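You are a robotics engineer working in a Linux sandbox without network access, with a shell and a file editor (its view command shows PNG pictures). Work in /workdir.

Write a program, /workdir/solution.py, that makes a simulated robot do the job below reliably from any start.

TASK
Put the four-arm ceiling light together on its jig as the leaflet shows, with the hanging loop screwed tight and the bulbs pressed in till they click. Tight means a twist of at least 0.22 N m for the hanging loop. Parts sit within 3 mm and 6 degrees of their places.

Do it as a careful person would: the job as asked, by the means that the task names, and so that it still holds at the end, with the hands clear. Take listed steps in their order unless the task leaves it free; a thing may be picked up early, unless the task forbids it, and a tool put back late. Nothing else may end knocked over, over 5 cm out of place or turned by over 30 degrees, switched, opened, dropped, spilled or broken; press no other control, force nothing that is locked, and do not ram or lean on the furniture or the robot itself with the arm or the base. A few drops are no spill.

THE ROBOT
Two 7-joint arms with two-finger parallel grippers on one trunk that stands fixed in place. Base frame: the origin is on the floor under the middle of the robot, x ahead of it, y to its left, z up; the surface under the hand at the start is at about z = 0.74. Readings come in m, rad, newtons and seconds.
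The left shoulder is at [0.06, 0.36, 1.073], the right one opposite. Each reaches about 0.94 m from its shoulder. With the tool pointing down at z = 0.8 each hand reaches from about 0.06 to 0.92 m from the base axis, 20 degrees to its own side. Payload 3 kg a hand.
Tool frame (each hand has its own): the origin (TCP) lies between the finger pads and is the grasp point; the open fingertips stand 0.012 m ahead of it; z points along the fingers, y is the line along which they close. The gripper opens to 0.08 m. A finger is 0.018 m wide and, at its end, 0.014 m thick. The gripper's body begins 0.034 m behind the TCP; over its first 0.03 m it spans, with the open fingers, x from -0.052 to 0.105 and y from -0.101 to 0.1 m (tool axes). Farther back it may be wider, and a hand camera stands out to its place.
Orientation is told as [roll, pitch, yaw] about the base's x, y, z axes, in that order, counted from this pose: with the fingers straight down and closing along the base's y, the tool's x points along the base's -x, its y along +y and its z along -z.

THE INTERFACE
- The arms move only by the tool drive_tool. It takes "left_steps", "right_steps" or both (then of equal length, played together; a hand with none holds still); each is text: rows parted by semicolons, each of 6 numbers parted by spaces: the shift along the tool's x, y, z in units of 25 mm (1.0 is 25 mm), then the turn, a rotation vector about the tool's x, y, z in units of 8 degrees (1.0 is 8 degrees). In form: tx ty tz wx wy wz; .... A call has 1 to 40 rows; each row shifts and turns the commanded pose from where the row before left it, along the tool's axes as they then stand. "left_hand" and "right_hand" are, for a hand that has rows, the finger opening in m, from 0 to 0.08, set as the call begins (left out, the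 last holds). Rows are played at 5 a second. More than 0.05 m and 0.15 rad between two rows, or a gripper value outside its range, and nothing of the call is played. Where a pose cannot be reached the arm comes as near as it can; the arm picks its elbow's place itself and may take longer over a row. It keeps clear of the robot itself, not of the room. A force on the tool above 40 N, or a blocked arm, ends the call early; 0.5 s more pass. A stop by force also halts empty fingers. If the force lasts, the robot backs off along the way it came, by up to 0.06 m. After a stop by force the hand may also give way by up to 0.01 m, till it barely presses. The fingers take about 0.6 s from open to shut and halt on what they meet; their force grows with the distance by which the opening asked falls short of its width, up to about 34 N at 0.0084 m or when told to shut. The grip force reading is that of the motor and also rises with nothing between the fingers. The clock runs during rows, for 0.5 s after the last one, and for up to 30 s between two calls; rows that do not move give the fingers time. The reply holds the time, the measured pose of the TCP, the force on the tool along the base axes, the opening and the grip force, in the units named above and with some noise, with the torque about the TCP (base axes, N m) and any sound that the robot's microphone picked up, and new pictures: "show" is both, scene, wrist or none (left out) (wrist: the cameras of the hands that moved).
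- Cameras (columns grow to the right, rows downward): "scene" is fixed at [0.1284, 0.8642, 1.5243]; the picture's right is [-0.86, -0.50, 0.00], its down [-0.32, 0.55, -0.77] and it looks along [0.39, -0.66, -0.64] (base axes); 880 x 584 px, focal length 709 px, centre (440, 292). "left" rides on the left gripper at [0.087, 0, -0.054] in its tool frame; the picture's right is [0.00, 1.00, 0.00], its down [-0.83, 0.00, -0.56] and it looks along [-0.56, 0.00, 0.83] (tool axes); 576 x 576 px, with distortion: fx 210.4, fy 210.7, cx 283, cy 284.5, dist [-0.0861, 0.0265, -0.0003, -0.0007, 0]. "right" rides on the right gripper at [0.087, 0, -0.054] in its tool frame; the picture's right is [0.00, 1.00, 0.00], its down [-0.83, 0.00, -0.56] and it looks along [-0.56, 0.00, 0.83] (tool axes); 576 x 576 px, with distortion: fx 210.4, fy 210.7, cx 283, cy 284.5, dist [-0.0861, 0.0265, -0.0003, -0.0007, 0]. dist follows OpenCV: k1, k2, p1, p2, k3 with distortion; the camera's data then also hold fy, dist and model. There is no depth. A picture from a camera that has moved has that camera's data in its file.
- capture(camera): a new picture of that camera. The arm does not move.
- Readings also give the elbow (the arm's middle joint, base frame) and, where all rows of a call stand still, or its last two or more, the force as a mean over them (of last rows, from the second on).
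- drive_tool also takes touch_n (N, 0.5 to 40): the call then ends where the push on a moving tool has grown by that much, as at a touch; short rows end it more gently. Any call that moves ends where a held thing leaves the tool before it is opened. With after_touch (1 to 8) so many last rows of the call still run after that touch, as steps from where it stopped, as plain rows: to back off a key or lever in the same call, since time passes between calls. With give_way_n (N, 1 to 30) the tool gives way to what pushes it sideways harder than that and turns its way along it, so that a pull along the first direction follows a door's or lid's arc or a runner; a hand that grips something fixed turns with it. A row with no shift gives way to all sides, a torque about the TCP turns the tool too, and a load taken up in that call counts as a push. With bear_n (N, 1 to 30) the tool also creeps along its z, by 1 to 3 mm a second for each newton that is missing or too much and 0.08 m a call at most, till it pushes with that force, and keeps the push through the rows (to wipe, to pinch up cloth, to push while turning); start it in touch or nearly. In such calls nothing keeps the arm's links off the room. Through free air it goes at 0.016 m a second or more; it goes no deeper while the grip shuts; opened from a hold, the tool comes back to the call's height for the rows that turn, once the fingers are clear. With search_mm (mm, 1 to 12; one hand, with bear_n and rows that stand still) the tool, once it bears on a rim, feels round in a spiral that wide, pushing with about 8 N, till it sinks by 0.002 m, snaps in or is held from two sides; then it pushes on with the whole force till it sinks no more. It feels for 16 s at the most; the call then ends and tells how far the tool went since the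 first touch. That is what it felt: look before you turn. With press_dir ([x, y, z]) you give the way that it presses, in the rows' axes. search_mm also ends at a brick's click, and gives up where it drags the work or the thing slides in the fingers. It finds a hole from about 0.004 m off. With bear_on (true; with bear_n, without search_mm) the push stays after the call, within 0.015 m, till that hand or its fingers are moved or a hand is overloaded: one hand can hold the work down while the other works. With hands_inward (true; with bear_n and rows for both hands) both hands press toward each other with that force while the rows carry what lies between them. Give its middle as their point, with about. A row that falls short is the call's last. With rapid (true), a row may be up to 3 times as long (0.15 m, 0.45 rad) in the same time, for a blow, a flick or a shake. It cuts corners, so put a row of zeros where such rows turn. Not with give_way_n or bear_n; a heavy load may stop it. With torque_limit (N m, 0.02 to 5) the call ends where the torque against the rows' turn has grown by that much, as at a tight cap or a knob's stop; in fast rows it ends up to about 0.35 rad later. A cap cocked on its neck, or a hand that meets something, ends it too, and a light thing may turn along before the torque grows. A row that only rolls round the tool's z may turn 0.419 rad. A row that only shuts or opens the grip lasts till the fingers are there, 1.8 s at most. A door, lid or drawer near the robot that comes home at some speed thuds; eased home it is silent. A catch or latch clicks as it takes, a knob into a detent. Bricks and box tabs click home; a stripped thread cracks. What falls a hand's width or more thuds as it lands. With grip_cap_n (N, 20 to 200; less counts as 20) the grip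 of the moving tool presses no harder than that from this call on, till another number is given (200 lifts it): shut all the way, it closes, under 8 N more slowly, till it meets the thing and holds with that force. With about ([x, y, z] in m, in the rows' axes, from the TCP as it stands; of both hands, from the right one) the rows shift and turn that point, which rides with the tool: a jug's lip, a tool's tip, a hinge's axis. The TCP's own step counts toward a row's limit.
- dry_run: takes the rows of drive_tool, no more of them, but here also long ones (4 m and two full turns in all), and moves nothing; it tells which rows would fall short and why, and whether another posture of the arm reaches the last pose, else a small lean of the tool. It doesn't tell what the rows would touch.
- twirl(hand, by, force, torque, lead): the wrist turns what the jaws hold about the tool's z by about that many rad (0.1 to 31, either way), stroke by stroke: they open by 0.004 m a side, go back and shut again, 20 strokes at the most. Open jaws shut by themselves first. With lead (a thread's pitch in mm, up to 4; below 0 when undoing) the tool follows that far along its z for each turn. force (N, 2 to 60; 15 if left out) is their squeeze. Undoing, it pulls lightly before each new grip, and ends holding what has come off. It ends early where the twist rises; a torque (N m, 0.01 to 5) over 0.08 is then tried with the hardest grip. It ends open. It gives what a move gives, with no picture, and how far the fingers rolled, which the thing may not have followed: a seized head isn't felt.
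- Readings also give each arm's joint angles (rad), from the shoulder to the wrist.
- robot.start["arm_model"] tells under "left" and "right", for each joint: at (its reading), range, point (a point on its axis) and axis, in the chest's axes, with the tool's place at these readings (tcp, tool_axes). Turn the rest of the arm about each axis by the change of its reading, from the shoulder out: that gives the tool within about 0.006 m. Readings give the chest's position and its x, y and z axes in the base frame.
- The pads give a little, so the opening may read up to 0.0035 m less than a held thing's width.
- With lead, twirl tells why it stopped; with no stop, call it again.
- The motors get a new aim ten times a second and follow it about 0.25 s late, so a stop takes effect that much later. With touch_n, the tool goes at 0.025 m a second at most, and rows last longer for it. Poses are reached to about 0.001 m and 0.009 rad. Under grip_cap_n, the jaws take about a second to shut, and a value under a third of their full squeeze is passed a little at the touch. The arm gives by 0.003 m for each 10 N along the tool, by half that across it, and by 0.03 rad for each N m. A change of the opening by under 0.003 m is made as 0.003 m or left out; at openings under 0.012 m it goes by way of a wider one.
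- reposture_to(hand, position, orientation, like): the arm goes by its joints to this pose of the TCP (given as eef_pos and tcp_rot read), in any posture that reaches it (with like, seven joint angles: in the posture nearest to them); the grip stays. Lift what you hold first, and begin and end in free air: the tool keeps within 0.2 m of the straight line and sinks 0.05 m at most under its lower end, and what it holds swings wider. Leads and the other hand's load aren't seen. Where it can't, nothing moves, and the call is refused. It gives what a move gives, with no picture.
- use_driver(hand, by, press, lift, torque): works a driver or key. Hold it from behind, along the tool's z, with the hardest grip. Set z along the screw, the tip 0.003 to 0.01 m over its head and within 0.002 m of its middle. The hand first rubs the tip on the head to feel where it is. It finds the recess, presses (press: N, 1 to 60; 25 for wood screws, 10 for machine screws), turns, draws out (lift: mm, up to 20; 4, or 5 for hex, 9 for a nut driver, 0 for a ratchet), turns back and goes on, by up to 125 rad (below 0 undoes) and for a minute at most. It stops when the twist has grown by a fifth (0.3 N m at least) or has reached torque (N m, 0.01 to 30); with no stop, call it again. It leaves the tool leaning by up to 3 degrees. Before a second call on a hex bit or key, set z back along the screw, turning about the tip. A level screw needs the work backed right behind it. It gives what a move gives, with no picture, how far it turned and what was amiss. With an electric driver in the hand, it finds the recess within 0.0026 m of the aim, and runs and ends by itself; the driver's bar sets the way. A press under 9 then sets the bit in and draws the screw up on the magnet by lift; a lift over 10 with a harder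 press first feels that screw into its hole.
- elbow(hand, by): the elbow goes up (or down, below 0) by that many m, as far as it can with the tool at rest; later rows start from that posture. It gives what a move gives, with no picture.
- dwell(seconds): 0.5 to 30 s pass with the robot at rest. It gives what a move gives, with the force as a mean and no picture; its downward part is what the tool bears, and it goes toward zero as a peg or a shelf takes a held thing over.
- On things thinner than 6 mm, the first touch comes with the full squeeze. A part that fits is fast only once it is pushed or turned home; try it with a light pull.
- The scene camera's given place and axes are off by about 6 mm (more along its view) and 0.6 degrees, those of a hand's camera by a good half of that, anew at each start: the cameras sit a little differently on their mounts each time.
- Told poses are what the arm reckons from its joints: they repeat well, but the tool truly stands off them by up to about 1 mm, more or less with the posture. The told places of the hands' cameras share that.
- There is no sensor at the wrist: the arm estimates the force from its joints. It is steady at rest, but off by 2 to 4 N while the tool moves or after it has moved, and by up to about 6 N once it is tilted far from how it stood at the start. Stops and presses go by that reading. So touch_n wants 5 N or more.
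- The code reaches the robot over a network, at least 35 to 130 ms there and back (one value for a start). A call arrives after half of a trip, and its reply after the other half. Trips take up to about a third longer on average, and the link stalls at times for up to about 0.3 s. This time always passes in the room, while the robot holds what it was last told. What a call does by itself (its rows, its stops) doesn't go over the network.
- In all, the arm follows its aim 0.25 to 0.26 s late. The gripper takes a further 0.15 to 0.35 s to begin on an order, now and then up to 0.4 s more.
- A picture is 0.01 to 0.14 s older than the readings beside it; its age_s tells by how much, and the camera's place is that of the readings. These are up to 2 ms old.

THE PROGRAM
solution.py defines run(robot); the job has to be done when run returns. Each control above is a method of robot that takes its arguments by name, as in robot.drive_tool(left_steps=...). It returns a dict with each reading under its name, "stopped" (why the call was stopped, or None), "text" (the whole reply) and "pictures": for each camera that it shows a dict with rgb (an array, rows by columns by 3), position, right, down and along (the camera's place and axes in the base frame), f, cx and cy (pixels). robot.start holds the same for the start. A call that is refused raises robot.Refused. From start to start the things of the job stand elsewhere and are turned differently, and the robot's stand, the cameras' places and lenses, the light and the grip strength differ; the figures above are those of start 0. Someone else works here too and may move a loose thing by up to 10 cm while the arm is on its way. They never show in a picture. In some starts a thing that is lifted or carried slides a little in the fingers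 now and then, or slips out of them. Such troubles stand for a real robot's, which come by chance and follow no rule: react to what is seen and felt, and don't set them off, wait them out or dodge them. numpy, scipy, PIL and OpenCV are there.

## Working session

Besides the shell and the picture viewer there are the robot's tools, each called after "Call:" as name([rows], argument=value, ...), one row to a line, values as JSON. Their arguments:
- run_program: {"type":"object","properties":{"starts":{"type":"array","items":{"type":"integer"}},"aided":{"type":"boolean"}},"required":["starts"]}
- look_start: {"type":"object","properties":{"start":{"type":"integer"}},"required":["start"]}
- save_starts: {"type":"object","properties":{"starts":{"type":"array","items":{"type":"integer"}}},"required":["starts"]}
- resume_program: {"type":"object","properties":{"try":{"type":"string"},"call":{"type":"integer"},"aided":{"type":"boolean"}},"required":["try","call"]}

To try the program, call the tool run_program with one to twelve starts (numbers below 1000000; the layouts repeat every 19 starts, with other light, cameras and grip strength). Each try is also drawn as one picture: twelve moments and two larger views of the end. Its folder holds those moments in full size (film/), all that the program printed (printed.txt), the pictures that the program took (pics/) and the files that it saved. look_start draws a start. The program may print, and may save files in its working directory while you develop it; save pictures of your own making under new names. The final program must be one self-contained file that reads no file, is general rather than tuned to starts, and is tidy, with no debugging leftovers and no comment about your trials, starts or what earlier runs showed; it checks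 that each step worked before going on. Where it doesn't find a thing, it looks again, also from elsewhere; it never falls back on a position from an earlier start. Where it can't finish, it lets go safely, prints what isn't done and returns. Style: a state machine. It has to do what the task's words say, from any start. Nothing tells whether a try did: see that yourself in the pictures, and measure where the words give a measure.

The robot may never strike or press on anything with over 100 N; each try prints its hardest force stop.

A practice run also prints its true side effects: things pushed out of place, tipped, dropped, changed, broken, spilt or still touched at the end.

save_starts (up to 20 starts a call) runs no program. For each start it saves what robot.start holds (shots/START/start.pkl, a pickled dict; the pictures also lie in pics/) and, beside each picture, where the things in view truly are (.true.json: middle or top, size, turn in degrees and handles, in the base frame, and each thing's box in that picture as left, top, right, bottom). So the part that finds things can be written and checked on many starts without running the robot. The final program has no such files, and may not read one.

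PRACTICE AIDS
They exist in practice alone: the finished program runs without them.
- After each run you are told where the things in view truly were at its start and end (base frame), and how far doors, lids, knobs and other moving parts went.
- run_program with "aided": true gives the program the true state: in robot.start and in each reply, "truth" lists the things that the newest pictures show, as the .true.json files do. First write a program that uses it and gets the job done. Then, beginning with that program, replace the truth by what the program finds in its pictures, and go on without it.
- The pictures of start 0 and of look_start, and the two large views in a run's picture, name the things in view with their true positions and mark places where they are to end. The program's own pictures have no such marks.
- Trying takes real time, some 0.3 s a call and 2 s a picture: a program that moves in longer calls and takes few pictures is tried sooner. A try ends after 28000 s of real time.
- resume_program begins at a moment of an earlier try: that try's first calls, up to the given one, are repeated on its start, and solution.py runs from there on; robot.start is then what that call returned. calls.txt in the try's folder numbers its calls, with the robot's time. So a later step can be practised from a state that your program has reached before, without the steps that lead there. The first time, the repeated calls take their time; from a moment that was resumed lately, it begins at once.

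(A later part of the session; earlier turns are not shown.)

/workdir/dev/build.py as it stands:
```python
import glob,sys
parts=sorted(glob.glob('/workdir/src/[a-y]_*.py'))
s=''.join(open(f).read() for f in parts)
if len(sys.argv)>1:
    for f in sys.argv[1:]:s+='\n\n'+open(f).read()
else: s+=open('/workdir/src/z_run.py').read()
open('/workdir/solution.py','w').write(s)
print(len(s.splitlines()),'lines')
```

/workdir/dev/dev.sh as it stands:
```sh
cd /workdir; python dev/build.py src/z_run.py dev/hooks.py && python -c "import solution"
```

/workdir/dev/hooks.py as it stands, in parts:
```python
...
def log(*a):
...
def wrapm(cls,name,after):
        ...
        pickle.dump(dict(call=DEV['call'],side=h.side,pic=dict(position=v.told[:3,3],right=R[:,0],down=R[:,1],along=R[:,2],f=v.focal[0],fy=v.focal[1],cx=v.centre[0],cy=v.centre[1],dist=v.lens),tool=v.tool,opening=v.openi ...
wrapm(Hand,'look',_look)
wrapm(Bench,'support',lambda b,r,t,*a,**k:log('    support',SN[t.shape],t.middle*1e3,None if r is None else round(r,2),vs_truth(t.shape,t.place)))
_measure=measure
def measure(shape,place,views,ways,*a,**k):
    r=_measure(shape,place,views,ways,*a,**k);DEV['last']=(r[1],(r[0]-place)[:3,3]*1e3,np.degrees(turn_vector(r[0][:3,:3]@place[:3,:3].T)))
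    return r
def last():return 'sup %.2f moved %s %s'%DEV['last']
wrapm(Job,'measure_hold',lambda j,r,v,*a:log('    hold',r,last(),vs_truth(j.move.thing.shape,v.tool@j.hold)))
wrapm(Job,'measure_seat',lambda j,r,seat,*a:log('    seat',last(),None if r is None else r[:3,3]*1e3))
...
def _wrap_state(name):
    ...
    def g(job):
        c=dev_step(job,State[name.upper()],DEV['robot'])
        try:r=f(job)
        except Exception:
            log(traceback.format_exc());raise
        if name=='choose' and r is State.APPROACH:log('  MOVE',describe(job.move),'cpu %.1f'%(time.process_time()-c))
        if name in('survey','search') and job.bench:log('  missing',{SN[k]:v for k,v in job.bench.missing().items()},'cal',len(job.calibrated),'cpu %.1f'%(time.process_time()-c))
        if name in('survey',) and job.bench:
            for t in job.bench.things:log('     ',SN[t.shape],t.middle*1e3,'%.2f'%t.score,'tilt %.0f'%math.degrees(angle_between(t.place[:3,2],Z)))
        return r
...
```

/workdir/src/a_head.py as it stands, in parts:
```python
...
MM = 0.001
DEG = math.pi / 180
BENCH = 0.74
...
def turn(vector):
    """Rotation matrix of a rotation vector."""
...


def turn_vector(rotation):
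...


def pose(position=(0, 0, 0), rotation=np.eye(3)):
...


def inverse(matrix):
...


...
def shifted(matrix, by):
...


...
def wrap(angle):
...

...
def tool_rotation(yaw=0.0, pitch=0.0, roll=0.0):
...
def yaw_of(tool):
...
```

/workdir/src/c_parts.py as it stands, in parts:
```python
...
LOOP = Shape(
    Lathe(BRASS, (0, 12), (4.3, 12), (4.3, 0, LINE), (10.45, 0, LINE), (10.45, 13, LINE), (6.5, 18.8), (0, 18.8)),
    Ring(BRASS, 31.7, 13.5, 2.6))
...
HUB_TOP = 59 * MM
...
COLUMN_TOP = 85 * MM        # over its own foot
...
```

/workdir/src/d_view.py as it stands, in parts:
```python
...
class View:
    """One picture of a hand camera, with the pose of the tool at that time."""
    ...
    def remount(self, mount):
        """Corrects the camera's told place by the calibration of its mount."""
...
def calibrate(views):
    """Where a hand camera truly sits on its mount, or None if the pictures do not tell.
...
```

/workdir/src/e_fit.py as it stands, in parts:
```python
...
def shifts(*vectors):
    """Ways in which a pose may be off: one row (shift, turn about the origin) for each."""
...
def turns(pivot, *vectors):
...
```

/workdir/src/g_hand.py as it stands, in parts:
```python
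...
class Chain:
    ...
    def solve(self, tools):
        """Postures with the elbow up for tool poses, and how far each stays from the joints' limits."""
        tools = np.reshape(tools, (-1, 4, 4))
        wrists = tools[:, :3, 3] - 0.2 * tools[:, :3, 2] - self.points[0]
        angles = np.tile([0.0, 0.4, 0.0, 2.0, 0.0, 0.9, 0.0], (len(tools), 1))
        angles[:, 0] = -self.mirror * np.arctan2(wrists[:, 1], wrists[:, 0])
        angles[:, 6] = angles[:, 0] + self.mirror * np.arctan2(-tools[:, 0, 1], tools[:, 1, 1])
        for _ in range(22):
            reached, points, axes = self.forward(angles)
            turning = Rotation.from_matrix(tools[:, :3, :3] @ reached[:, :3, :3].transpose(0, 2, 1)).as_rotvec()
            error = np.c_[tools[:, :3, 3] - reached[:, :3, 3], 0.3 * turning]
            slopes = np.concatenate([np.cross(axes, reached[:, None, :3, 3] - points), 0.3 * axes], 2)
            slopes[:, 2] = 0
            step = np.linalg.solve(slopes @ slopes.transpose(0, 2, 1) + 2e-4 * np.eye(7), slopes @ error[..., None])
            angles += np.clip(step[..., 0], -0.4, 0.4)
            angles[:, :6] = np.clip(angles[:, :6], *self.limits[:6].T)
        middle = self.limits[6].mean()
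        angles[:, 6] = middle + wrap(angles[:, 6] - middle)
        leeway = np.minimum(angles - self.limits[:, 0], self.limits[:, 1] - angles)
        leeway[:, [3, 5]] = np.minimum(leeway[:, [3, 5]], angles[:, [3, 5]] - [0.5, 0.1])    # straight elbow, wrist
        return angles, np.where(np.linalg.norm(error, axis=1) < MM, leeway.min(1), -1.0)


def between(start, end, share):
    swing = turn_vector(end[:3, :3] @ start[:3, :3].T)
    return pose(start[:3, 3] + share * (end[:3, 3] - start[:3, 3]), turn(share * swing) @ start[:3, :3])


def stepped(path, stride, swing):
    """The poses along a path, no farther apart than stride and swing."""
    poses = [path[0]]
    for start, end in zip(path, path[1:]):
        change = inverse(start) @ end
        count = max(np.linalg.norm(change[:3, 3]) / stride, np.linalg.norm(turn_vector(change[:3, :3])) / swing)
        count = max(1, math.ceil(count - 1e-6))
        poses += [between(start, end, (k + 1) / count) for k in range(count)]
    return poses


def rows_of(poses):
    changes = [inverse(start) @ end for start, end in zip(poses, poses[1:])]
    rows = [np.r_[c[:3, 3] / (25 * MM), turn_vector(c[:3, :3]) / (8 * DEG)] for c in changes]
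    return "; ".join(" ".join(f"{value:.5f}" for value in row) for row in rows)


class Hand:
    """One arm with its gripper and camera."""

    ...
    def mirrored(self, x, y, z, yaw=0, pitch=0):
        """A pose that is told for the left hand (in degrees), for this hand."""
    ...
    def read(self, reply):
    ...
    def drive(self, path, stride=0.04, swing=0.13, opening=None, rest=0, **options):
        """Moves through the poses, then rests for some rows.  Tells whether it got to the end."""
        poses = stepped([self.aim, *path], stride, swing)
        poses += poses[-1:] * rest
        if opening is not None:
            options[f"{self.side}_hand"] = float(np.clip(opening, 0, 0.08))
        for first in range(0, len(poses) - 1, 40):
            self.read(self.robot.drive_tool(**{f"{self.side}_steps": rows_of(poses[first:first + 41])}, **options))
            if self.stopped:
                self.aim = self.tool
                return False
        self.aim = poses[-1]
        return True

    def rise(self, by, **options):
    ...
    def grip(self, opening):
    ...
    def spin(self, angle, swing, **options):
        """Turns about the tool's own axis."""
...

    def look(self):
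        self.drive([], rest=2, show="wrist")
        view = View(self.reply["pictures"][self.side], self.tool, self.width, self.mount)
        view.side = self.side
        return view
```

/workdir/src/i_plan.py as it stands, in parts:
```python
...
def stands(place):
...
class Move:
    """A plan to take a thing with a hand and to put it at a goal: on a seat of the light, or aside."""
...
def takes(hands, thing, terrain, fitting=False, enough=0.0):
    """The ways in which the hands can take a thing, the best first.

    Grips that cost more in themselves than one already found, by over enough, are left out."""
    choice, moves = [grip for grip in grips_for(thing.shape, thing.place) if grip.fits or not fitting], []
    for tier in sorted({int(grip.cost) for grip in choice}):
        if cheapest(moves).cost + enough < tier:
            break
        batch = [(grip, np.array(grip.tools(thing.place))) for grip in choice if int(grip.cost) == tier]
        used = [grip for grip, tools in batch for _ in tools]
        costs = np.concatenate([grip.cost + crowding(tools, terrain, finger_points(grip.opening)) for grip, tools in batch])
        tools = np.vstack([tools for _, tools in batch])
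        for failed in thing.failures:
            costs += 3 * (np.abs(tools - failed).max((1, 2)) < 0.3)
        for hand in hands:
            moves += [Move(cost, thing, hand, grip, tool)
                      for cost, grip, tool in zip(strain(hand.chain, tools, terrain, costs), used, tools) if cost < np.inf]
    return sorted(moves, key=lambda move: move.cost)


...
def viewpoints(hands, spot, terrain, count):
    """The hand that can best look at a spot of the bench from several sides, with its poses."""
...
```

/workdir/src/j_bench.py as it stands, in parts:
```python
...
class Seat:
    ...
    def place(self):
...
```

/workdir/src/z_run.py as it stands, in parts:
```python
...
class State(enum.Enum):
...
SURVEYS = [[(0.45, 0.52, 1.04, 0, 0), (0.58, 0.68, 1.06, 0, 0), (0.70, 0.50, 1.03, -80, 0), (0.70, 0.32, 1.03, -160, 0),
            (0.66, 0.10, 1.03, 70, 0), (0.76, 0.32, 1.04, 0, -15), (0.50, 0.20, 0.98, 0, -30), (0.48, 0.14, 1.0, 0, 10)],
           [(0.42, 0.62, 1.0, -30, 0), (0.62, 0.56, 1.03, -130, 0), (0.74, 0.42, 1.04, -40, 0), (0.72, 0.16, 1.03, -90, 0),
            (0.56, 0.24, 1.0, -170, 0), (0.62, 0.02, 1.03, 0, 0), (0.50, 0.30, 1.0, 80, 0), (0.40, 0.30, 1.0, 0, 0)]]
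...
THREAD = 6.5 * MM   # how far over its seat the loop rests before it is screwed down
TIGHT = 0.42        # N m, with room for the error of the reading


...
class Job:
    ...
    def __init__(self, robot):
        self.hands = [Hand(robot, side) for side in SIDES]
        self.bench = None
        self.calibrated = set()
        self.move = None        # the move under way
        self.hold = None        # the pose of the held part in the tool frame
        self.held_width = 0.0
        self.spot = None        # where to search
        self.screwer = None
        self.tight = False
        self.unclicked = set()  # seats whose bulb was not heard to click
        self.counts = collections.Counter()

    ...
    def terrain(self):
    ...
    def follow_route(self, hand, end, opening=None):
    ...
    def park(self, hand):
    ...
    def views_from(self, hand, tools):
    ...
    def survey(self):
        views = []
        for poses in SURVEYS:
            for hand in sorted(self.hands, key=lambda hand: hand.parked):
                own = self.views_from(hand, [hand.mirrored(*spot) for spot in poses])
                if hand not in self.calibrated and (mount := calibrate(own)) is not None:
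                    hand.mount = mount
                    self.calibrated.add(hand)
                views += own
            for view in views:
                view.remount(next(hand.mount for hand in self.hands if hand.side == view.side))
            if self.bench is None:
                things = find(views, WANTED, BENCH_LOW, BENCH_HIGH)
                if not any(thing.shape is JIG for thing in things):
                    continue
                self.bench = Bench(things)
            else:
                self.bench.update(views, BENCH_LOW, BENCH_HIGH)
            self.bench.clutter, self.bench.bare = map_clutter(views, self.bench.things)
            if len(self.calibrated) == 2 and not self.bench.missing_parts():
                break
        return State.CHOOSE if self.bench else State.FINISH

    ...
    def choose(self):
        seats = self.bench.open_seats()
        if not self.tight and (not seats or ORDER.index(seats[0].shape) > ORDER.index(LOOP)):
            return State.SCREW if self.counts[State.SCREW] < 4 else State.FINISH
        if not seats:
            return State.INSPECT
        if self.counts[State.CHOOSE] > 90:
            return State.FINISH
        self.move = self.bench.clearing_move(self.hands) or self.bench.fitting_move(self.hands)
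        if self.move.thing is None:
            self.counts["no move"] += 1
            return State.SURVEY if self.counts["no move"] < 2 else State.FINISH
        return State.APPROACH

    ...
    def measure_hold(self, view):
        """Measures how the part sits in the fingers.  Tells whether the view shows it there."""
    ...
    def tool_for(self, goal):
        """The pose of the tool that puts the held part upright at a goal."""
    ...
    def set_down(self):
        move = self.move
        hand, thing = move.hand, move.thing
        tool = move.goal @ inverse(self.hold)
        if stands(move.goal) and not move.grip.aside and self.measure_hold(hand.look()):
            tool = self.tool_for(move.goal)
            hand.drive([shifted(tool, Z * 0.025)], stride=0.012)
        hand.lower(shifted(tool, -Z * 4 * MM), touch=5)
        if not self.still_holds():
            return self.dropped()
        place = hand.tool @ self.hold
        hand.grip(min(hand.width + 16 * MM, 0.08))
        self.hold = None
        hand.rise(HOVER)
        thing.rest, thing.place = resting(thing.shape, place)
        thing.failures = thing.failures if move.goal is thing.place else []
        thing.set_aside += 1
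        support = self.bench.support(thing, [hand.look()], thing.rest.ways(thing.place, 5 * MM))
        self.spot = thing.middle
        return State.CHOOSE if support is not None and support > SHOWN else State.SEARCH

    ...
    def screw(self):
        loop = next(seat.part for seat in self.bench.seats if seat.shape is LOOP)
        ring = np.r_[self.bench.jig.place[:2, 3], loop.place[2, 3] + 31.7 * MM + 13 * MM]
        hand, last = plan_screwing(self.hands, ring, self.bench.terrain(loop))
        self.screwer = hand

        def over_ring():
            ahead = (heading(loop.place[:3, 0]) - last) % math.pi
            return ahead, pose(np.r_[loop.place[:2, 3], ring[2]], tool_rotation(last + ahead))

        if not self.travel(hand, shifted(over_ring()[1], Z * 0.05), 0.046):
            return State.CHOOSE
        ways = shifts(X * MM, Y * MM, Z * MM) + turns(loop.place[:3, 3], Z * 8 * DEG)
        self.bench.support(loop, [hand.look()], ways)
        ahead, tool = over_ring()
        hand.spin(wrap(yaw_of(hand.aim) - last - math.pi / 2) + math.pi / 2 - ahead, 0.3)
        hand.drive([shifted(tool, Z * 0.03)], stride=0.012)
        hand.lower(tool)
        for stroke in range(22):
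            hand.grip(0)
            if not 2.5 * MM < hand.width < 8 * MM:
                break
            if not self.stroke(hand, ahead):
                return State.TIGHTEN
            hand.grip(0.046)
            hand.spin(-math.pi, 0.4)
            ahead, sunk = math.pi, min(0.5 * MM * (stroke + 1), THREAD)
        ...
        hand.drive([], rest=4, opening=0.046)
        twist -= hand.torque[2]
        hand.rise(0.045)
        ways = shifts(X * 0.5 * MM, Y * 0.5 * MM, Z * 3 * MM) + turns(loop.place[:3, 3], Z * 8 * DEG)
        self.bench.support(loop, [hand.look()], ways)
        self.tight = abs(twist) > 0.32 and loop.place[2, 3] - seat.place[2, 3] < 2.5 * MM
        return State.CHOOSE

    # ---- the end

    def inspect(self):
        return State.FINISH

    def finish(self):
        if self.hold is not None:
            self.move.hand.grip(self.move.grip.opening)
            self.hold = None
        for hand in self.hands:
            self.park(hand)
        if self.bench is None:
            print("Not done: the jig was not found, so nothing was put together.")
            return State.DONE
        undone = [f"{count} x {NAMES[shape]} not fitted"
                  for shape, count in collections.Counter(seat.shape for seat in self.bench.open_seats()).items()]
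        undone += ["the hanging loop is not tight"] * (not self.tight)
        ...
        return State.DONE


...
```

```bash
cd /workdir; grep -h -o "stopped in row.*" runs/024_start*/moves.txt | sed -e 's/row [0-9]*/row N/; s/left\|right/S/' | sort | uniq -c | cut -c1-330
python - <<'E'
import re
p='/workdir/src/g_hand.py';s=open(p).read()
s=s.replace('''            if self.stopped:
                self.aim = self.tool
                return False
''','''            if self.stopped:
                self.aim = nearest_on(poses, self.tool) if "on the row's line" in self.stopped else self.tool
                return False
''')
s=s.replace('''def rows_of(poses):''','''def nearest_on(poses, tool):
    """The pose of a path that lies nearest to the tool."""
    fine = stepped(poses, 0.2 * MM, 1.0)
    return min(fine, key=lambda each: np.linalg.norm((each - tool)[:3, 3]))


def rows_of(poses):''')
s=s.replace('''    def look(self):
        self.drive([], rest=2, show="wrist")
        view = View(self.reply["pictures"][self.side], self.tool, self.width, self.mount)
        view.side = self.side
        return view
''','''    def settle(self):
        """Corrects the reckoned aim by where the tool has come to rest in free air."""
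        self.aim = pose(self.tool[:3, 3], between(self.aim, self.tool, 0.4)[:3, :3])

    def look(self):
        self.drive([], rest=2, show="wrist")
        self.settle()
        return View(self.reply["pictures"][self.side], self.tool, self.width, self.mount)
''')
open(p,'w').write(s)

p='/workdir/src/i_plan.py';s=open(p).read()
s=s.replace('''            moves += [Move(cost, thing, hand, grip, tool)
''','''            moves += [Move(cost + 0.25 * hand.parked, thing, hand, grip, tool)
''')
open(p,'w').write(s)

p='/workdir/src/z_run.py';s=open(p).read()
s=s.replace('''        views = []
        for poses in SURVEYS:
            for hand in sorted(self.hands, key=lambda hand: hand.parked):
                own = self.views_from(hand, [hand.mirrored(*spot) for spot in poses])
                if hand not in self.calibrated and (mount := calibrate(own)) is not None:
                    hand.mount = mount
                    self.calibrated.add(hand)
                views += own
            for view in views:
                view.remount(next(hand.mount for hand in self.hands if hand.side == view.side))
''','''        seen = {hand: [] for hand in self.hands}
        for poses in SURVEYS:
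            for hand in sorted(self.hands, key=lambda hand: hand.parked):
                seen[hand] += self.views_from(hand, [hand.mirrored(*spot) for spot in poses])
                if hand not in self.calibrated and (mount := calibrate(seen[hand])) is not None:
                    hand.mount = mount
                    self.calibrated.add(hand)
            views = sum(seen.values(), [])
''')
s=s.replace('''        tool = move.goal @ inverse(self.hold)
        if stands(move.goal) and not move.grip.aside and self.measure_hold(hand.look()):
            tool = self.tool_for(move.goal)
            hand.drive([shifted(tool, Z * 0.025)], stride=0.012)
''','''        tool, view = move.goal @ inverse(self.hold), hand.look()
        if stands(move.goal) and not move.grip.aside and self.measure_hold(view):
            tool = self.tool_for(move.goal)
        hand.drive([shifted(tool, Z * 0.025)], stride=0.012)
''')
a=s.index("        for stroke in range(22):");b=s.index("    # ---- the end")
s=s[:a]+'''        for _ in range(22):
            self.idle_twist = hand.torque[2]
            hand.grip(0)
            if not 2.5 * MM < hand.width < 8 * MM:
                break
            if not self.stroke(hand, ahead):
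                return State.TIGHTEN
            hand.grip(0.046)
            hand.spin(-math.pi, 0.4, rest=1)
            hand.settle()
            tool = shifted(tool, -Z * min(PITCH * ahead / (2 * math.pi), tool[2, 3] - lowest))
            ahead = math.pi
            hand.drive([pose(tool[:3, 3], tool_rotation(last + ahead))], stride=0.004)
        hand.grip(0.046)
        hand.rise(0.05)
        return State.CHOOSE

    def stroke(self, hand, angle):
        """Turns the loop on by an angle.  Tells whether it still runs freely."""
        for _ in range(3):
            before = yaw_of(hand.tool)
            if hand.spin(angle, 0.2, torque_limit=0.28):
                return True
            angle -= abs(wrap(yaw_of(hand.tool) - before))
        return False

    def tighten(self):
        hand = self.screwer
        seat = next(seat for seat in self.bench.seats if seat.shape is LOOP)
        loop = seat.part
        for _ in range(14):
            hand.spin(0.05, 0.02, rest=3)
            twist = hand.torque[2]
            if twist - self.idle_twist > TIGHT or hand.width > 9 * MM or hand.stopped:
                break
        loop.place = pose(np.r_[loop.place[:2, 3], seat.place[2, 3]], turn(Z * yaw_of(hand.tool)))
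        hand.drive([], rest=4, opening=0.046)
        twist -= hand.torque[2]
        hand.rise(0.045)
        ways = shifts(X * 0.5 * MM, Y * 0.5 * MM, Z * 3 * MM) + turns(loop.place[:3, 3], Z * 8 * DEG)
        self.bench.support(loop, [hand.look()], ways)
        self.tight = twist > 0.32 and loop.place[2, 3] - seat.place[2, 3] < 2.5 * MM
        return State.CHOOSE

'''+s[b:]
s=s.replace('''        ring = np.r_[self.bench.jig.place[:2, 3], loop.place[2, 3] + 31.7 * MM + 13 * MM]
''','''        ring = np.r_[self.bench.jig.place[:2, 3], loop.place[2, 3] + RING_GRIP]
        lowest = BENCH + HUB_TOP + COLUMN_TOP + RING_GRIP
''')
s=s.replace('''TIGHT = 0.42        # N m, with room for the error of the reading
''','''PITCH = 1 * MM
RING_GRIP = 44.7 * MM   # the height of the tool over the loop's foot while it turns the ring
TIGHT = 0.44        # N m, with room for the error of the reading
''')
s=s.replace("        self.screwer = None\n","        self.screwer = None\n        self.idle_twist = 0.0\n")
s=s.replace("self.counts[State.SCREW] < 4","self.counts[State.SCREW] < 7")
s=s.replace('''    def inspect(self):
        return State.FINISH
''','''    def inspect(self):
        hand, tools = viewpoints(self.hands, self.bench.jig.middle, self.terrain(), 4)
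        views = self.views_from(hand, tools)
        for seat in self.bench.seats:
            ways = shifts(X * MM, Y * MM, Z * MM) + turns(seat.part.middle, X * DEG, Y * DEG)
            support = self.bench.support(seat.part, views, ways)
        return State.FINISH
''')
s=s.replace('''        for hand in self.hands:
            self.park(hand)
        if self.bench is None:''','''        for hand in self.hands:
            self.park(hand)
        for hand in self.hands:
            self.follow_route(hand, hand.mirrored(0.45, 0.25, 1.15))
        if self.bench is None:''')
open(p,'w').write(s)
p='/workdir/dev/hooks.py';s=open(p).read()
s=s.replace("wrapm(Hand,'look',_look)","""wrapm(Hand,'look',_look)
_settle=Hand.settle
def settle(h):
    e=(h.tool-h.aim)[:3,3]*1e3;r=np.degrees(turn_vector(h.tool[:3,:3]@h.aim[:3,:3].T))
    log('    settle',e,r)
    _settle(h)
Hand.settle=settle
wrapm(Job,'tighten',lambda j,r:log('  NOTE tight',j.tight,'idle',j.idle_twist))""")
s=s.replace("        if name=='choose' and","        if name=='inspect':log('  INSPECTED')\n        if name=='choose' and")
open(p,'w').write(s)
E
sh dev/dev.sh
```

```text
      5 stopped in row N (S hand): it sank and bears again, or is held from two sides; the commanded pose is now the measured one']
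     44 stopped in row N (S hand): the force on the tool changed by as much as was asked; the commanded pose now lies on the row's line, as far along as the tool got"]
      1 stopped in row N (S hand): the held thing left the tool; the commanded pose is now the measured one']
      8 stopped in row N (S hand): the torque grew by the amount asked; the commanded pose is now the measured one']
2129 lines
```

Call:
run_program(starts=[2,3,4,5,6,7,8,9,10], aided=true)

```text
start 2: the program ran to its end; ended at 1708 s after 573 calls; force stops 0; side effects: none; picture: runs/025_start2/film.png
truly, at the start (base frame, m): light arm middle [0.647, 0.257, 0.777], turned -155.0 degrees; glass dish middle [0.797, 0.106, 0.747], turned 92.0 degrees; candle tube middle [0.671, -0.303, 0.76], turned 104.0 degrees; light arm middle [0.452, 0.267, 0.777], turned 32.0 degrees; glass dish middle [0.482, -0.11, 0.747], turned -171.0 degrees; candle tube middle [0.687, 0.024, 0.76], turned -44.0 degrees; light arm middle [0.542, 0.585, 0.777], turned -24.0 degrees; glass dish middle [0.604, -0.316, 0.747], turned 80.0 degrees; candle tube middle [0.755, -0.339, 0.76], turned -112.0 degrees; light arm middle [0.588, 0.348, 0.777], turned 0.0 degrees; glass dish middle [0.848, -0.395, 0.747], turned 48.0 degrees; candle tube middle [0.65, -0.246, 0.76], turned -179.0 degrees; brass column middle [0.747, 0.559, 0.783], turned -154.0 degrees; candle bulb middle [0.563, 0.117, 0.752], turned -134.0 degrees; candle bulb middle [0.913, -0.165, 0.752], turned 177.0 degrees; candle bulb middle [0.762, -0.187, 0.753], turned 60.0 degrees
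truly, at the end (base frame, m): light arm middle [0.75, 0.079, 0.812], turned -46.0 degrees; glass dish middle [0.618, 0.051, 0.811], turned -1.0 degrees; candle tube middle [0.782, 0.211, 0.829], turned 31.0 degrees; light arm middle [0.65, 0.18, 0.812], turned 135.0 degrees; glass dish middle [0.782, 0.21, 0.811], turned 9.0 degrees; candle tube middle [0.617, 0.05, 0.829], turned 59.0 degrees; light arm middle [0.649, 0.081, 0.812], turned -136.0 degrees; glass dish middle [0.619, 0.212, 0.811], turned 5.0 degrees; candle tube middle [0.781, 0.048, 0.829], turned -36.0 degrees; light arm middle [0.751, 0.18, 0.812], turned 45.0 degrees; glass dish middle [0.78, 0.049, 0.811], turned 138.0 degrees; candle tube middle [0.62, 0.212, 0.829], turned -75.0 degrees; brass column middle [0.7, 0.13, 0.841], turned 175.0 degrees; candle bulb middle [0.62, 0.212, 0.868], turned 45.0 degrees; candle bulb middle [0.782, 0.211, 0.868], turned 90.0 degrees; candle bulb middle [0.781, 0.048, 0.868], turned -120.0 degrees
The candle tube slipped out of the fingers.
Not done: 1 x bulb not heard to click.

start 3: the program ran to its end; ended at 1618 s after 565 calls; force stops 0; side effects: none; picture: runs/025_start3/film.png
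truly, at the start (base frame, m): light arm middle [0.499, -0.058, 0.777], turned 139.0 degrees; glass dish middle [0.562, -0.365, 0.747], turned -36.0 degrees; candle tube middle [0.715, -0.133, 0.76], turned -35.0 degrees; light arm middle [0.555, 0.066, 0.777], turned -141.0 degrees; glass dish middle [0.524, -0.477, 0.747], turned 60.0 degrees; candle tube middle [0.693, -0.211, 0.76], turned 98.0 degrees; light arm middle [0.69, 0.037, 0.777], turned 177.0 degrees; glass dish middle [0.895, -0.507, 0.747], turned -167.0 degrees; candle tube middle [0.579, -0.153, 0.76], turned 140.0 degrees; light arm middle [0.589, 0.251, 0.777], turned -56.0 degrees; glass dish middle [0.622, -0.239, 0.747], turned -93.0 degrees; candle tube middle [0.652, -0.595, 0.76], turned 167.0 degrees; brass column middle [0.874, 0.328, 0.783], turned 153.0 degrees; candle bulb middle [0.603, -0.479, 0.752], turned -33.0 degrees; candle bulb middle [0.806, -0.434, 0.752], turned -78.0 degrees; candle bulb middle [0.663, -0.344, 0.752], turned 51.0 degrees
truly, at the end (base frame, m): light arm middle [0.6, -0.169, 0.812], turned -136.0 degrees; glass dish middle [0.732, -0.201, 0.811], turned -21.0 degrees; candle tube middle [0.733, -0.039, 0.829], turned -156.0 degrees; light arm middle [0.701, -0.07, 0.812], turned 44.0 degrees; glass dish middle [0.571, -0.037, 0.811], turned 105.0 degrees; candle tube middle [0.731, -0.202, 0.829], turned 24.0 degrees; light arm middle [0.7, -0.17, 0.812], turned -45.0 degrees; glass dish middle [0.568, -0.199, 0.811], turned -46.0 degrees; candle tube middle [0.568, -0.2, 0.829], turned 109.0 degrees; light arm middle [0.6, -0.069, 0.812], turned 134.0 degrees; glass dish middle [0.733, -0.039, 0.811], turned -19.0 degrees; candle tube middle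 [0.57, -0.038, 0.829], turned 167.0 degrees; brass column middle [0.65, -0.12, 0.841], turned 94.0 degrees; candle bulb middle [0.568, -0.2, 0.868], turned -76.0 degrees; candle bulb middle [0.731, -0.201, 0.868], turned -135.0 degrees; candle bulb middle [0.57, -0.037, 0.868], turned 180.0 degrees
The light is put together.

start 4: the program ran to its end; ended at 1069 s after 291 calls; force stops 0; side effects: none; picture: runs/025_start4/film.png
truly, at the start (base frame, m): light arm middle [0.45, 0.267, 0.777], turned 76.0 degrees; glass dish middle [0.65, 0.012, 0.747], turned 80.0 degrees; candle tube middle [0.548, -0.079, 0.76], turned 21.0 degrees; light arm middle [0.828, 0.45, 0.777], turned -157.0 degrees; glass dish middle [0.571, -0.189, 0.747], turned -97.0 degrees; candle tube middle [0.867, -0.208, 0.76], turned -95.0 degrees; light arm middle [0.597, 0.394, 0.777], turned -172.0 degrees; glass dish middle [0.482, 0.086, 0.747], turned 58.0 degrees; candle tube middle [0.718, -0.025, 0.76], turned 168.0 degrees; light arm middle [0.589, 0.514, 0.777], turned 105.0 degrees; glass dish middle [0.675, -0.092, 0.747], turned 74.0 degrees; candle tube middle [0.817, -0.378, 0.76], turned 77.0 degrees; brass column middle [0.402, 0.486, 0.783], turned 96.0 degrees; candle bulb middle [0.485, -0.08, 0.752], turned 158.0 degrees; candle bulb middle [0.478, -0.213, 0.752], turned -81.0 degrees; candle bulb middle [0.427, -0.138, 0.752], turned 67.0 degrees
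truly, at the end (base frame, m): light arm middle [0.6, 0.18, 0.812], turned 135.0 degrees; glass dish middle [0.36, 0.281, 0.747], turned -10.0 degrees; candle tube middle [0.548, -0.079, 0.76], turned 21.0 degrees; light arm middle [0.6, 0.079, 0.812], turned -135.0 degrees; glass dish middle [0.571, -0.189, 0.747], turned -97.0 degrees; candle tube middle [0.867, -0.208, 0.76], turned -95.0 degrees; light arm middle [0.7, 0.08, 0.812], turned -45.0 degrees; glass dish middle [0.482, 0.086, 0.747], turned 58.0 degrees; candle tube middle [0.718, -0.025, 0.76], turned 168.0 degrees; light arm middle [0.619, 0.359, 0.75], turned 30.0 degrees; glass dish middle [0.675, -0.092, 0.747], turned 74.0 degrees; candle tube middle [0.817, -0.378, 0.76], turned 77.0 degrees; brass column middle [0.402, 0.486, 0.783], turned 96.0 degrees; candle bulb middle [0.485, -0.08, 0.752], turned 158.0 degrees; candle bulb middle [0.478, -0.213, 0.752], turned -81.0 degrees; candle bulb middle [0.427, -0.138, 0.752], turned 67.0 degrees
The hanging loop slipped out of the fingers.
The arm slipped out of the fingers.
Not done: 1 x arm not fitted; 1 x column not fitted; 1 x hanging loop not fitted; 4 x dish not fitted; 4 x candle tube not fitted; 4 x bulb not fitted; the hanging loop is not tight.

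start 5: the program ran to its end; ended at 1824 s after 593 calls; force stops 0; side effects: none; picture: runs/025_start5/film.png
truly, at the start (base frame, m): light arm middle [0.428, 0.058, 0.777], turned 73.0 degrees; glass dish middle [0.536, -0.15, 0.747], turned -113.0 degrees; candle tube middle [0.474, -0.237, 0.76], turned -47.0 degrees; light arm middle [0.642, 0.022, 0.777], turned -113.0 degrees; glass dish middle [0.591, -0.461, 0.747], turned -49.0 degrees; candle tube middle [0.528, 0.059, 0.76], turned 52.0 degrees; light arm middle [0.693, 0.336, 0.777], turned -95.0 degrees; glass dish middle [0.86, -0.437, 0.747], turned 14.0 degrees; candle tube middle [0.681, -0.24, 0.76], turned -46.0 degrees; light arm middle [0.686, 0.151, 0.777], turned -59.0 degrees; glass dish middle [0.456, -0.431, 0.747], turned -39.0 degrees; candle tube middle [0.585, -0.258, 0.76], turned -116.0 degrees; brass column middle [0.873, 0.252, 0.783], turned 38.0 degrees; candle bulb middle [0.829, -0.525, 0.752], turned -109.0 degrees; candle bulb middle [0.787, -0.425, 0.752], turned 170.0 degrees; candle bulb middle [0.69, -0.349, 0.752], turned -78.0 degrees
truly, at the end (base frame, m): light arm middle [0.7, -0.17, 0.812], turned -45.0 degrees; glass dish middle [0.569, -0.037, 0.811], turned -114.0 degrees; candle tube middle [0.57, -0.038, 0.829], turned -77.0 degrees; light arm middle [0.701, -0.07, 0.812], turned 44.0 degrees; glass dish middle [0.569, -0.2, 0.811], turned -109.0 degrees; candle tube middle [0.733, -0.04, 0.829], turned 81.0 degrees; light arm middle [0.6, -0.169, 0.812], turned -135.0 degrees; glass dish middle [0.733, -0.039, 0.811], turned -17.0 degrees; candle tube middle [0.732, -0.201, 0.829], turned 105.0 degrees; light arm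 middle [0.601, -0.069, 0.812], turned 134.0 degrees; glass dish middle [0.732, -0.201, 0.811], turned -39.0 degrees; candle tube middle [0.569, -0.2, 0.829], turned -116.0 degrees; brass column middle [0.65, -0.12, 0.841], turned 37.0 degrees; candle bulb middle [0.731, -0.201, 0.868], turned -136.0 degrees; candle bulb middle [0.57, -0.038, 0.868], turned 45.0 degrees; candle bulb middle [0.569, -0.2, 0.868], turned -74.0 degrees
The light is put together.

start 6: the program ran to its end; ended at 1552 s after 532 calls; force stops 0; side effects: none; picture: runs/025_start6/film.png
truly, at the start (base frame, m): light arm middle [0.533, 0.514, 0.777], turned -33.0 degrees; glass dish middle [0.587, -0.252, 0.747], turned -112.0 degrees; candle tube middle [0.562, -0.126, 0.76], turned -157.0 degrees; light arm middle [0.46, 0.17, 0.777], turned 79.0 degrees; glass dish middle [0.353, -0.092, 0.747], turned -128.0 degrees; candle tube middle [0.843, -0.135, 0.76], turned 46.0 degrees; light arm middle [0.662, 0.358, 0.777], turned 167.0 degrees; glass dish middle [0.686, -0.067, 0.747], turned 99.0 degrees; candle tube middle [0.706, -0.293, 0.76], turned 115.0 degrees; light arm middle [0.539, 0.622, 0.777], turned -27.0 degrees; glass dish middle [0.925, -0.224, 0.747], turned -165.0 degrees; candle tube middle [0.509, -0.194, 0.76], turned 125.0 degrees; brass column middle [0.748, 0.562, 0.783], turned -47.0 degrees; candle bulb middle [0.652, 0.085, 0.752], turned 24.0 degrees; candle bulb middle [0.616, -0.026, 0.752], turned 3.0 degrees; candle bulb middle [0.386, 0.106, 0.752], turned 105.0 degrees
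truly, at the end (base frame, m): light arm middle [0.6, 0.13, 0.812], turned -135.0 degrees; glass dish middle [0.731, 0.261, 0.811], turned 98.0 degrees; candle tube middle [0.731, 0.097, 0.829], turned 54.0 degrees; light arm middle [0.6, 0.231, 0.812], turned 135.0 degrees; glass dish middle [0.569, 0.1, 0.811], turned -143.0 degrees; candle tube middle [0.569, 0.1, 0.829], turned 91.0 degrees; light arm middle [0.701, 0.23, 0.812], turned 45.0 degrees; glass dish middle [0.729, 0.097, 0.811], turned 131.0 degrees; candle tube middle [0.569, 0.262, 0.829], turned -155.0 degrees; light arm middle [0.7, 0.129, 0.812], turned -46.0 degrees; glass dish middle [0.57, 0.262, 0.811], turned 180.0 degrees; candle tube middle [0.732, 0.261, 0.829], turned -10.0 degrees; brass column middle [0.65, 0.18, 0.841], turned -77.0 degrees; candle bulb middle [0.57, 0.262, 0.868], turned 43.0 degrees; candle bulb middle [0.73, 0.098, 0.868], turned -120.0 degrees; candle bulb middle [0.569, 0.099, 0.868], turned -76.0 degrees
Not done: 1 x bulb not heard to click.

start 7: the program ran to its end; ended at 721 s after 195 calls; force stops 0; side effects: none; picture: runs/025_start7/film.png
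truly, at the start (base frame, m): light arm middle [0.879, 0.335, 0.777], turned -29.0 degrees; glass dish middle [0.601, -0.169, 0.747], turned 112.0 degrees; candle tube middle [0.604, -0.241, 0.76], turned 82.0 degrees; light arm middle [0.664, 0.168, 0.777], turned -30.0 degrees; glass dish middle [0.566, -0.386, 0.747], turned 66.0 degrees; candle tube middle [0.817, -0.349, 0.76], turned 35.0 degrees; light arm middle [0.499, 0.055, 0.777], turned 27.0 degrees; glass dish middle [0.646, 0.057, 0.747], turned 130.0 degrees; candle tube middle [0.726, -0.2, 0.76], turned 8.0 degrees; light arm middle [0.485, 0.242, 0.777], turned 68.0 degrees; glass dish middle [0.4, -0.107, 0.747], turned 125.0 degrees; candle tube middle [0.541, -0.058, 0.76], turned -111.0 degrees; brass column middle [0.701, 0.431, 0.783], turned -99.0 degrees; candle bulb middle [0.38, -0.275, 0.752], turned -62.0 degrees; candle bulb middle [0.901, -0.431, 0.752], turned 13.0 degrees; candle bulb middle [0.641, -0.5, 0.752], turned -2.0 degrees
truly, at the end (base frame, m): light arm middle [0.913, 0.375, 0.75], turned -35.0 degrees; glass dish middle [0.601, -0.169, 0.747], turned 112.0 degrees; candle tube middle [0.604, -0.241, 0.76], turned 82.0 degrees; light arm middle [0.7, 0.03, 0.812], turned 45.0 degrees; glass dish middle [0.566, -0.386, 0.747], turned 66.0 degrees; candle tube middle [0.817, -0.349, 0.76], turned 35.0 degrees; light arm middle [0.6, 0.031, 0.812], turned 135.0 degrees; glass dish middle [0.38, 0.28, 0.747], turned 52.0 degrees; candle tube middle [0.726, -0.2, 0.76], turned 8.0 degrees; light arm middle [0.7, -0.07, 0.812], turned -45.0 degrees; glass dish middle [0.4, -0.107, 0.747], turned 125.0 degrees; candle tube middle [0.478, -0.199, 0.76], turned 129.0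 degrees; brass column middle [0.701, 0.431, 0.783], turned -99.0 degrees; candle bulb middle [0.38, -0.275, 0.752], turned -62.0 degrees; candle bulb middle [0.901, -0.431, 0.752], turned 13.0 degrees; candle bulb middle [0.641, -0.5, 0.752], turned -2.0 degrees
The dish slipped out of the fingers.
The arm slipped out of the fingers.
Not done: 1 x arm not fitted; 1 x column not fitted; 1 x hanging loop not fitted; 4 x dish not fitted; 4 x candle tube not fitted; 4 x bulb not fitted; the hanging loop is not tight.

start 8: the program ran to its end; ended at 1929 s after 618 calls; force stops 0; side effects: none; picture: runs/025_start8/film.png
truly, at the start (base frame, m): light arm middle [0.612, 0.243, 0.777], turned -22.0 degrees; glass dish middle [0.583, -0.095, 0.747], turned -5.0 degrees; candle tube middle [0.645, -0.024, 0.76], turned 150.0 degrees; light arm middle [0.782, 0.29, 0.777], turned -138.0 degrees; glass dish middle [0.665, -0.412, 0.747], turned 91.0 degrees; candle tube middle [0.587, -0.415, 0.76], turned 19.0 degrees; light arm middle [0.617, 0.368, 0.777], turned -119.0 degrees; glass dish middle [0.77, -0.054, 0.747], turned 99.0 degrees; candle tube middle [0.777, 0.114, 0.76], turned -104.0 degrees; light arm middle [0.558, 0.026, 0.777], turned 117.0 degrees; glass dish middle [0.65, -0.187, 0.747], turned -85.0 degrees; candle tube middle [0.747, -0.252, 0.76], turned -82.0 degrees; brass column middle [0.923, 0.41, 0.783], turned -39.0 degrees; candle bulb middle [0.492, -0.233, 0.752], turned -71.0 degrees; candle bulb middle [0.892, -0.385, 0.752], turned 103.0 degrees; candle bulb middle [0.815, -0.267, 0.752], turned 56.0 degrees
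truly, at the end (base frame, m): light arm middle [0.8, -0.02, 0.812], turned -45.0 degrees; glass dish middle [0.67, 0.111, 0.811], turned 175.0 degrees; candle tube middle [0.67, 0.112, 0.829], turned 165.0 degrees; light arm middle [0.8, 0.08, 0.812], turned 45.0 degrees; glass dish middle [0.669, -0.052, 0.811], turned 32.0 degrees; candle tube middle [0.669, -0.052, 0.829], turned 34.0 degrees; light arm middle [0.7, -0.02, 0.812], turned -135.0 degrees; glass dish middle [0.832, -0.051, 0.811], turned -22.0 degrees; candle tube middle [0.832, 0.112, 0.829], turned -148.0 degrees; light arm middle [0.7, 0.08, 0.812], turned 135.0 degrees; glass dish middle [0.832, 0.112, 0.811], turned -85.0 degrees; candle tube middle [0.831, -0.051, 0.829], turned 114.0 degrees; brass column middle [0.749, 0.03, 0.841], turned -101.0 degrees; candle bulb middle [0.669, 0.111, 0.868], turned 60.0 degrees; candle bulb middle [0.831, 0.111, 0.868], turned 91.0 degrees; candle bulb middle [0.831, -0.051, 0.868], turned -135.0 degrees
The light is put together.

start 9: the program ran to its end; ended at 3335 s after 1604 calls; force stops 0; side effects: none; picture: runs/025_start9/film.png
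truly, at the start (base frame, m): light arm middle [0.401, 0.179, 0.777], turned 161.0 degrees; glass dish middle [0.598, -0.28, 0.747], turned 137.0 degrees; candle tube middle [0.756, -0.129, 0.76], turned 24.0 degrees; light arm middle [0.565, 0.296, 0.777], turned 63.0 degrees; glass dish middle [0.884, -0.318, 0.747], turned -174.0 degrees; candle tube middle [0.598, 0.069, 0.76], turned -78.0 degrees; light arm middle [0.647, 0.254, 0.777], turned 76.0 degrees; glass dish middle [0.699, -0.253, 0.747], turned 83.0 degrees; candle tube middle [0.515, 0.091, 0.76], turned 142.0 degrees; light arm middle [0.849, 0.313, 0.777], turned 20.0 degrees; glass dish middle [0.412, -0.222, 0.747], turned -146.0 degrees; candle tube middle [0.467, -0.051, 0.76], turned -28.0 degrees; brass column middle [0.668, 0.077, 0.783], turned 86.0 degrees; candle bulb middle [0.811, -0.317, 0.752], turned -26.0 degrees; candle bulb middle [0.62, -0.383, 0.752], turned 153.0 degrees; candle bulb middle [0.485, -0.409, 0.752], turned 18.0 degrees
truly, at the end (base frame, m): light arm middle [0.7, -0.07, 0.812], turned -45.0 degrees; glass dish middle [0.732, 0.06, 0.811], turned 167.0 degrees; candle tube middle [0.732, 0.06, 0.829], turned -21.0 degrees; light arm middle [0.7, 0.03, 0.812], turned 45.0 degrees; glass dish middle [0.569, -0.101, 0.811], turned -114.0 degrees; candle tube middle [0.731, -0.101, 0.829], turned 44.0 degrees; light arm middle [0.6, 0.031, 0.812], turned 135.0 degrees; glass dish middle [0.731, -0.101, 0.811], turned 99.0 degrees; candle tube middle [0.569, -0.1, 0.829], turned -98.0 degrees; light arm middle [0.6, -0.07, 0.812], turned -135.0 degrees; glass dish middle [0.569, 0.063, 0.811], turned -72.0 degrees; candle tube middle [0.57, 0.062, 0.829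], turned -179.0 degrees; brass column middle [0.65, -0.02, 0.841], turned -52.0 degrees; candle bulb middle [0.811, -0.317, 0.752], turned -26.0 degrees; candle bulb middle [0.62, -0.383, 0.752], turned 153.0 degrees; candle bulb middle [0.569, -0.101, 0.868], turned -75.0 degrees
Not done: 3 x bulb not fitted; 1 x bulb not heard to click.

start 10: the program ran to its end; ended at 1796 s after 593 calls; force stops 0; side effects: none; picture: runs/025_start10/film.png
truly, at the start (base frame, m): light arm middle [0.716, 0.353, 0.777], turned -177.0 degrees; glass dish middle [0.599, -0.037, 0.747], turned -167.0 degrees; candle tube middle [0.771, -0.274, 0.76], turned 55.0 degrees; light arm middle [0.6, 0.06, 0.777], turned -12.0 degrees; glass dish middle [0.932, -0.383, 0.747], turned 28.0 degrees; candle tube middle [0.597, -0.337, 0.76], turned 125.0 degrees; light arm middle [0.778, 0.135, 0.777], turned 90.0 degrees; glass dish middle [0.511, -0.521, 0.747], turned -35.0 degrees; candle tube middle [0.662, -0.243, 0.76], turned 55.0 degrees; light arm middle [0.696, 0.206, 0.777], turned 88.0 degrees; glass dish middle [0.518, -0.164, 0.747], turned 73.0 degrees; candle tube middle [0.595, -0.172, 0.76], turned -89.0 degrees; brass column middle [0.575, 0.276, 0.783], turned 6.0 degrees; candle bulb middle [0.494, -0.266, 0.752], turned -54.0 degrees; candle bulb middle [0.534, -0.394, 0.752], turned 161.0 degrees; candle bulb middle [0.585, -0.267, 0.752], turned -136.0 degrees
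truly, at the end (base frame, m): light arm middle [0.651, -0.019, 0.812], turned 134.0 degrees; glass dish middle [0.782, -0.151, 0.811], turned 120.0 degrees; candle tube middle [0.781, -0.15, 0.829], turned 12.0 degrees; light arm middle [0.75, -0.12, 0.812], turned -45.0 degrees; glass dish middle [0.783, 0.011, 0.811], turned 119.0 degrees; candle tube middle [0.619, -0.151, 0.829], turned -9.0 degrees; light arm middle [0.65, -0.12, 0.812], turned -135.0 degrees; glass dish middle [0.62, 0.013, 0.811], turned 70.0 degrees; candle tube middle [0.621, 0.012, 0.829], turned -65.0 degrees; light arm middle [0.751, -0.02, 0.812], turned 45.0 degrees; glass dish middle [0.619, -0.151, 0.811], turned -128.0 degrees; candle tube middle [0.782, 0.011, 0.829], turned -90.0 degrees; brass column middle [0.7, -0.07, 0.841], turned -146.0 degrees; candle bulb middle [0.619, -0.151, 0.868], turned -93.0 degrees; candle bulb middle [0.782, 0.011, 0.868], turned 117.0 degrees; candle bulb middle [0.62, 0.012, 0.868], turned 45.0 degrees
Not done: 1 x bulb not heard to click.
```

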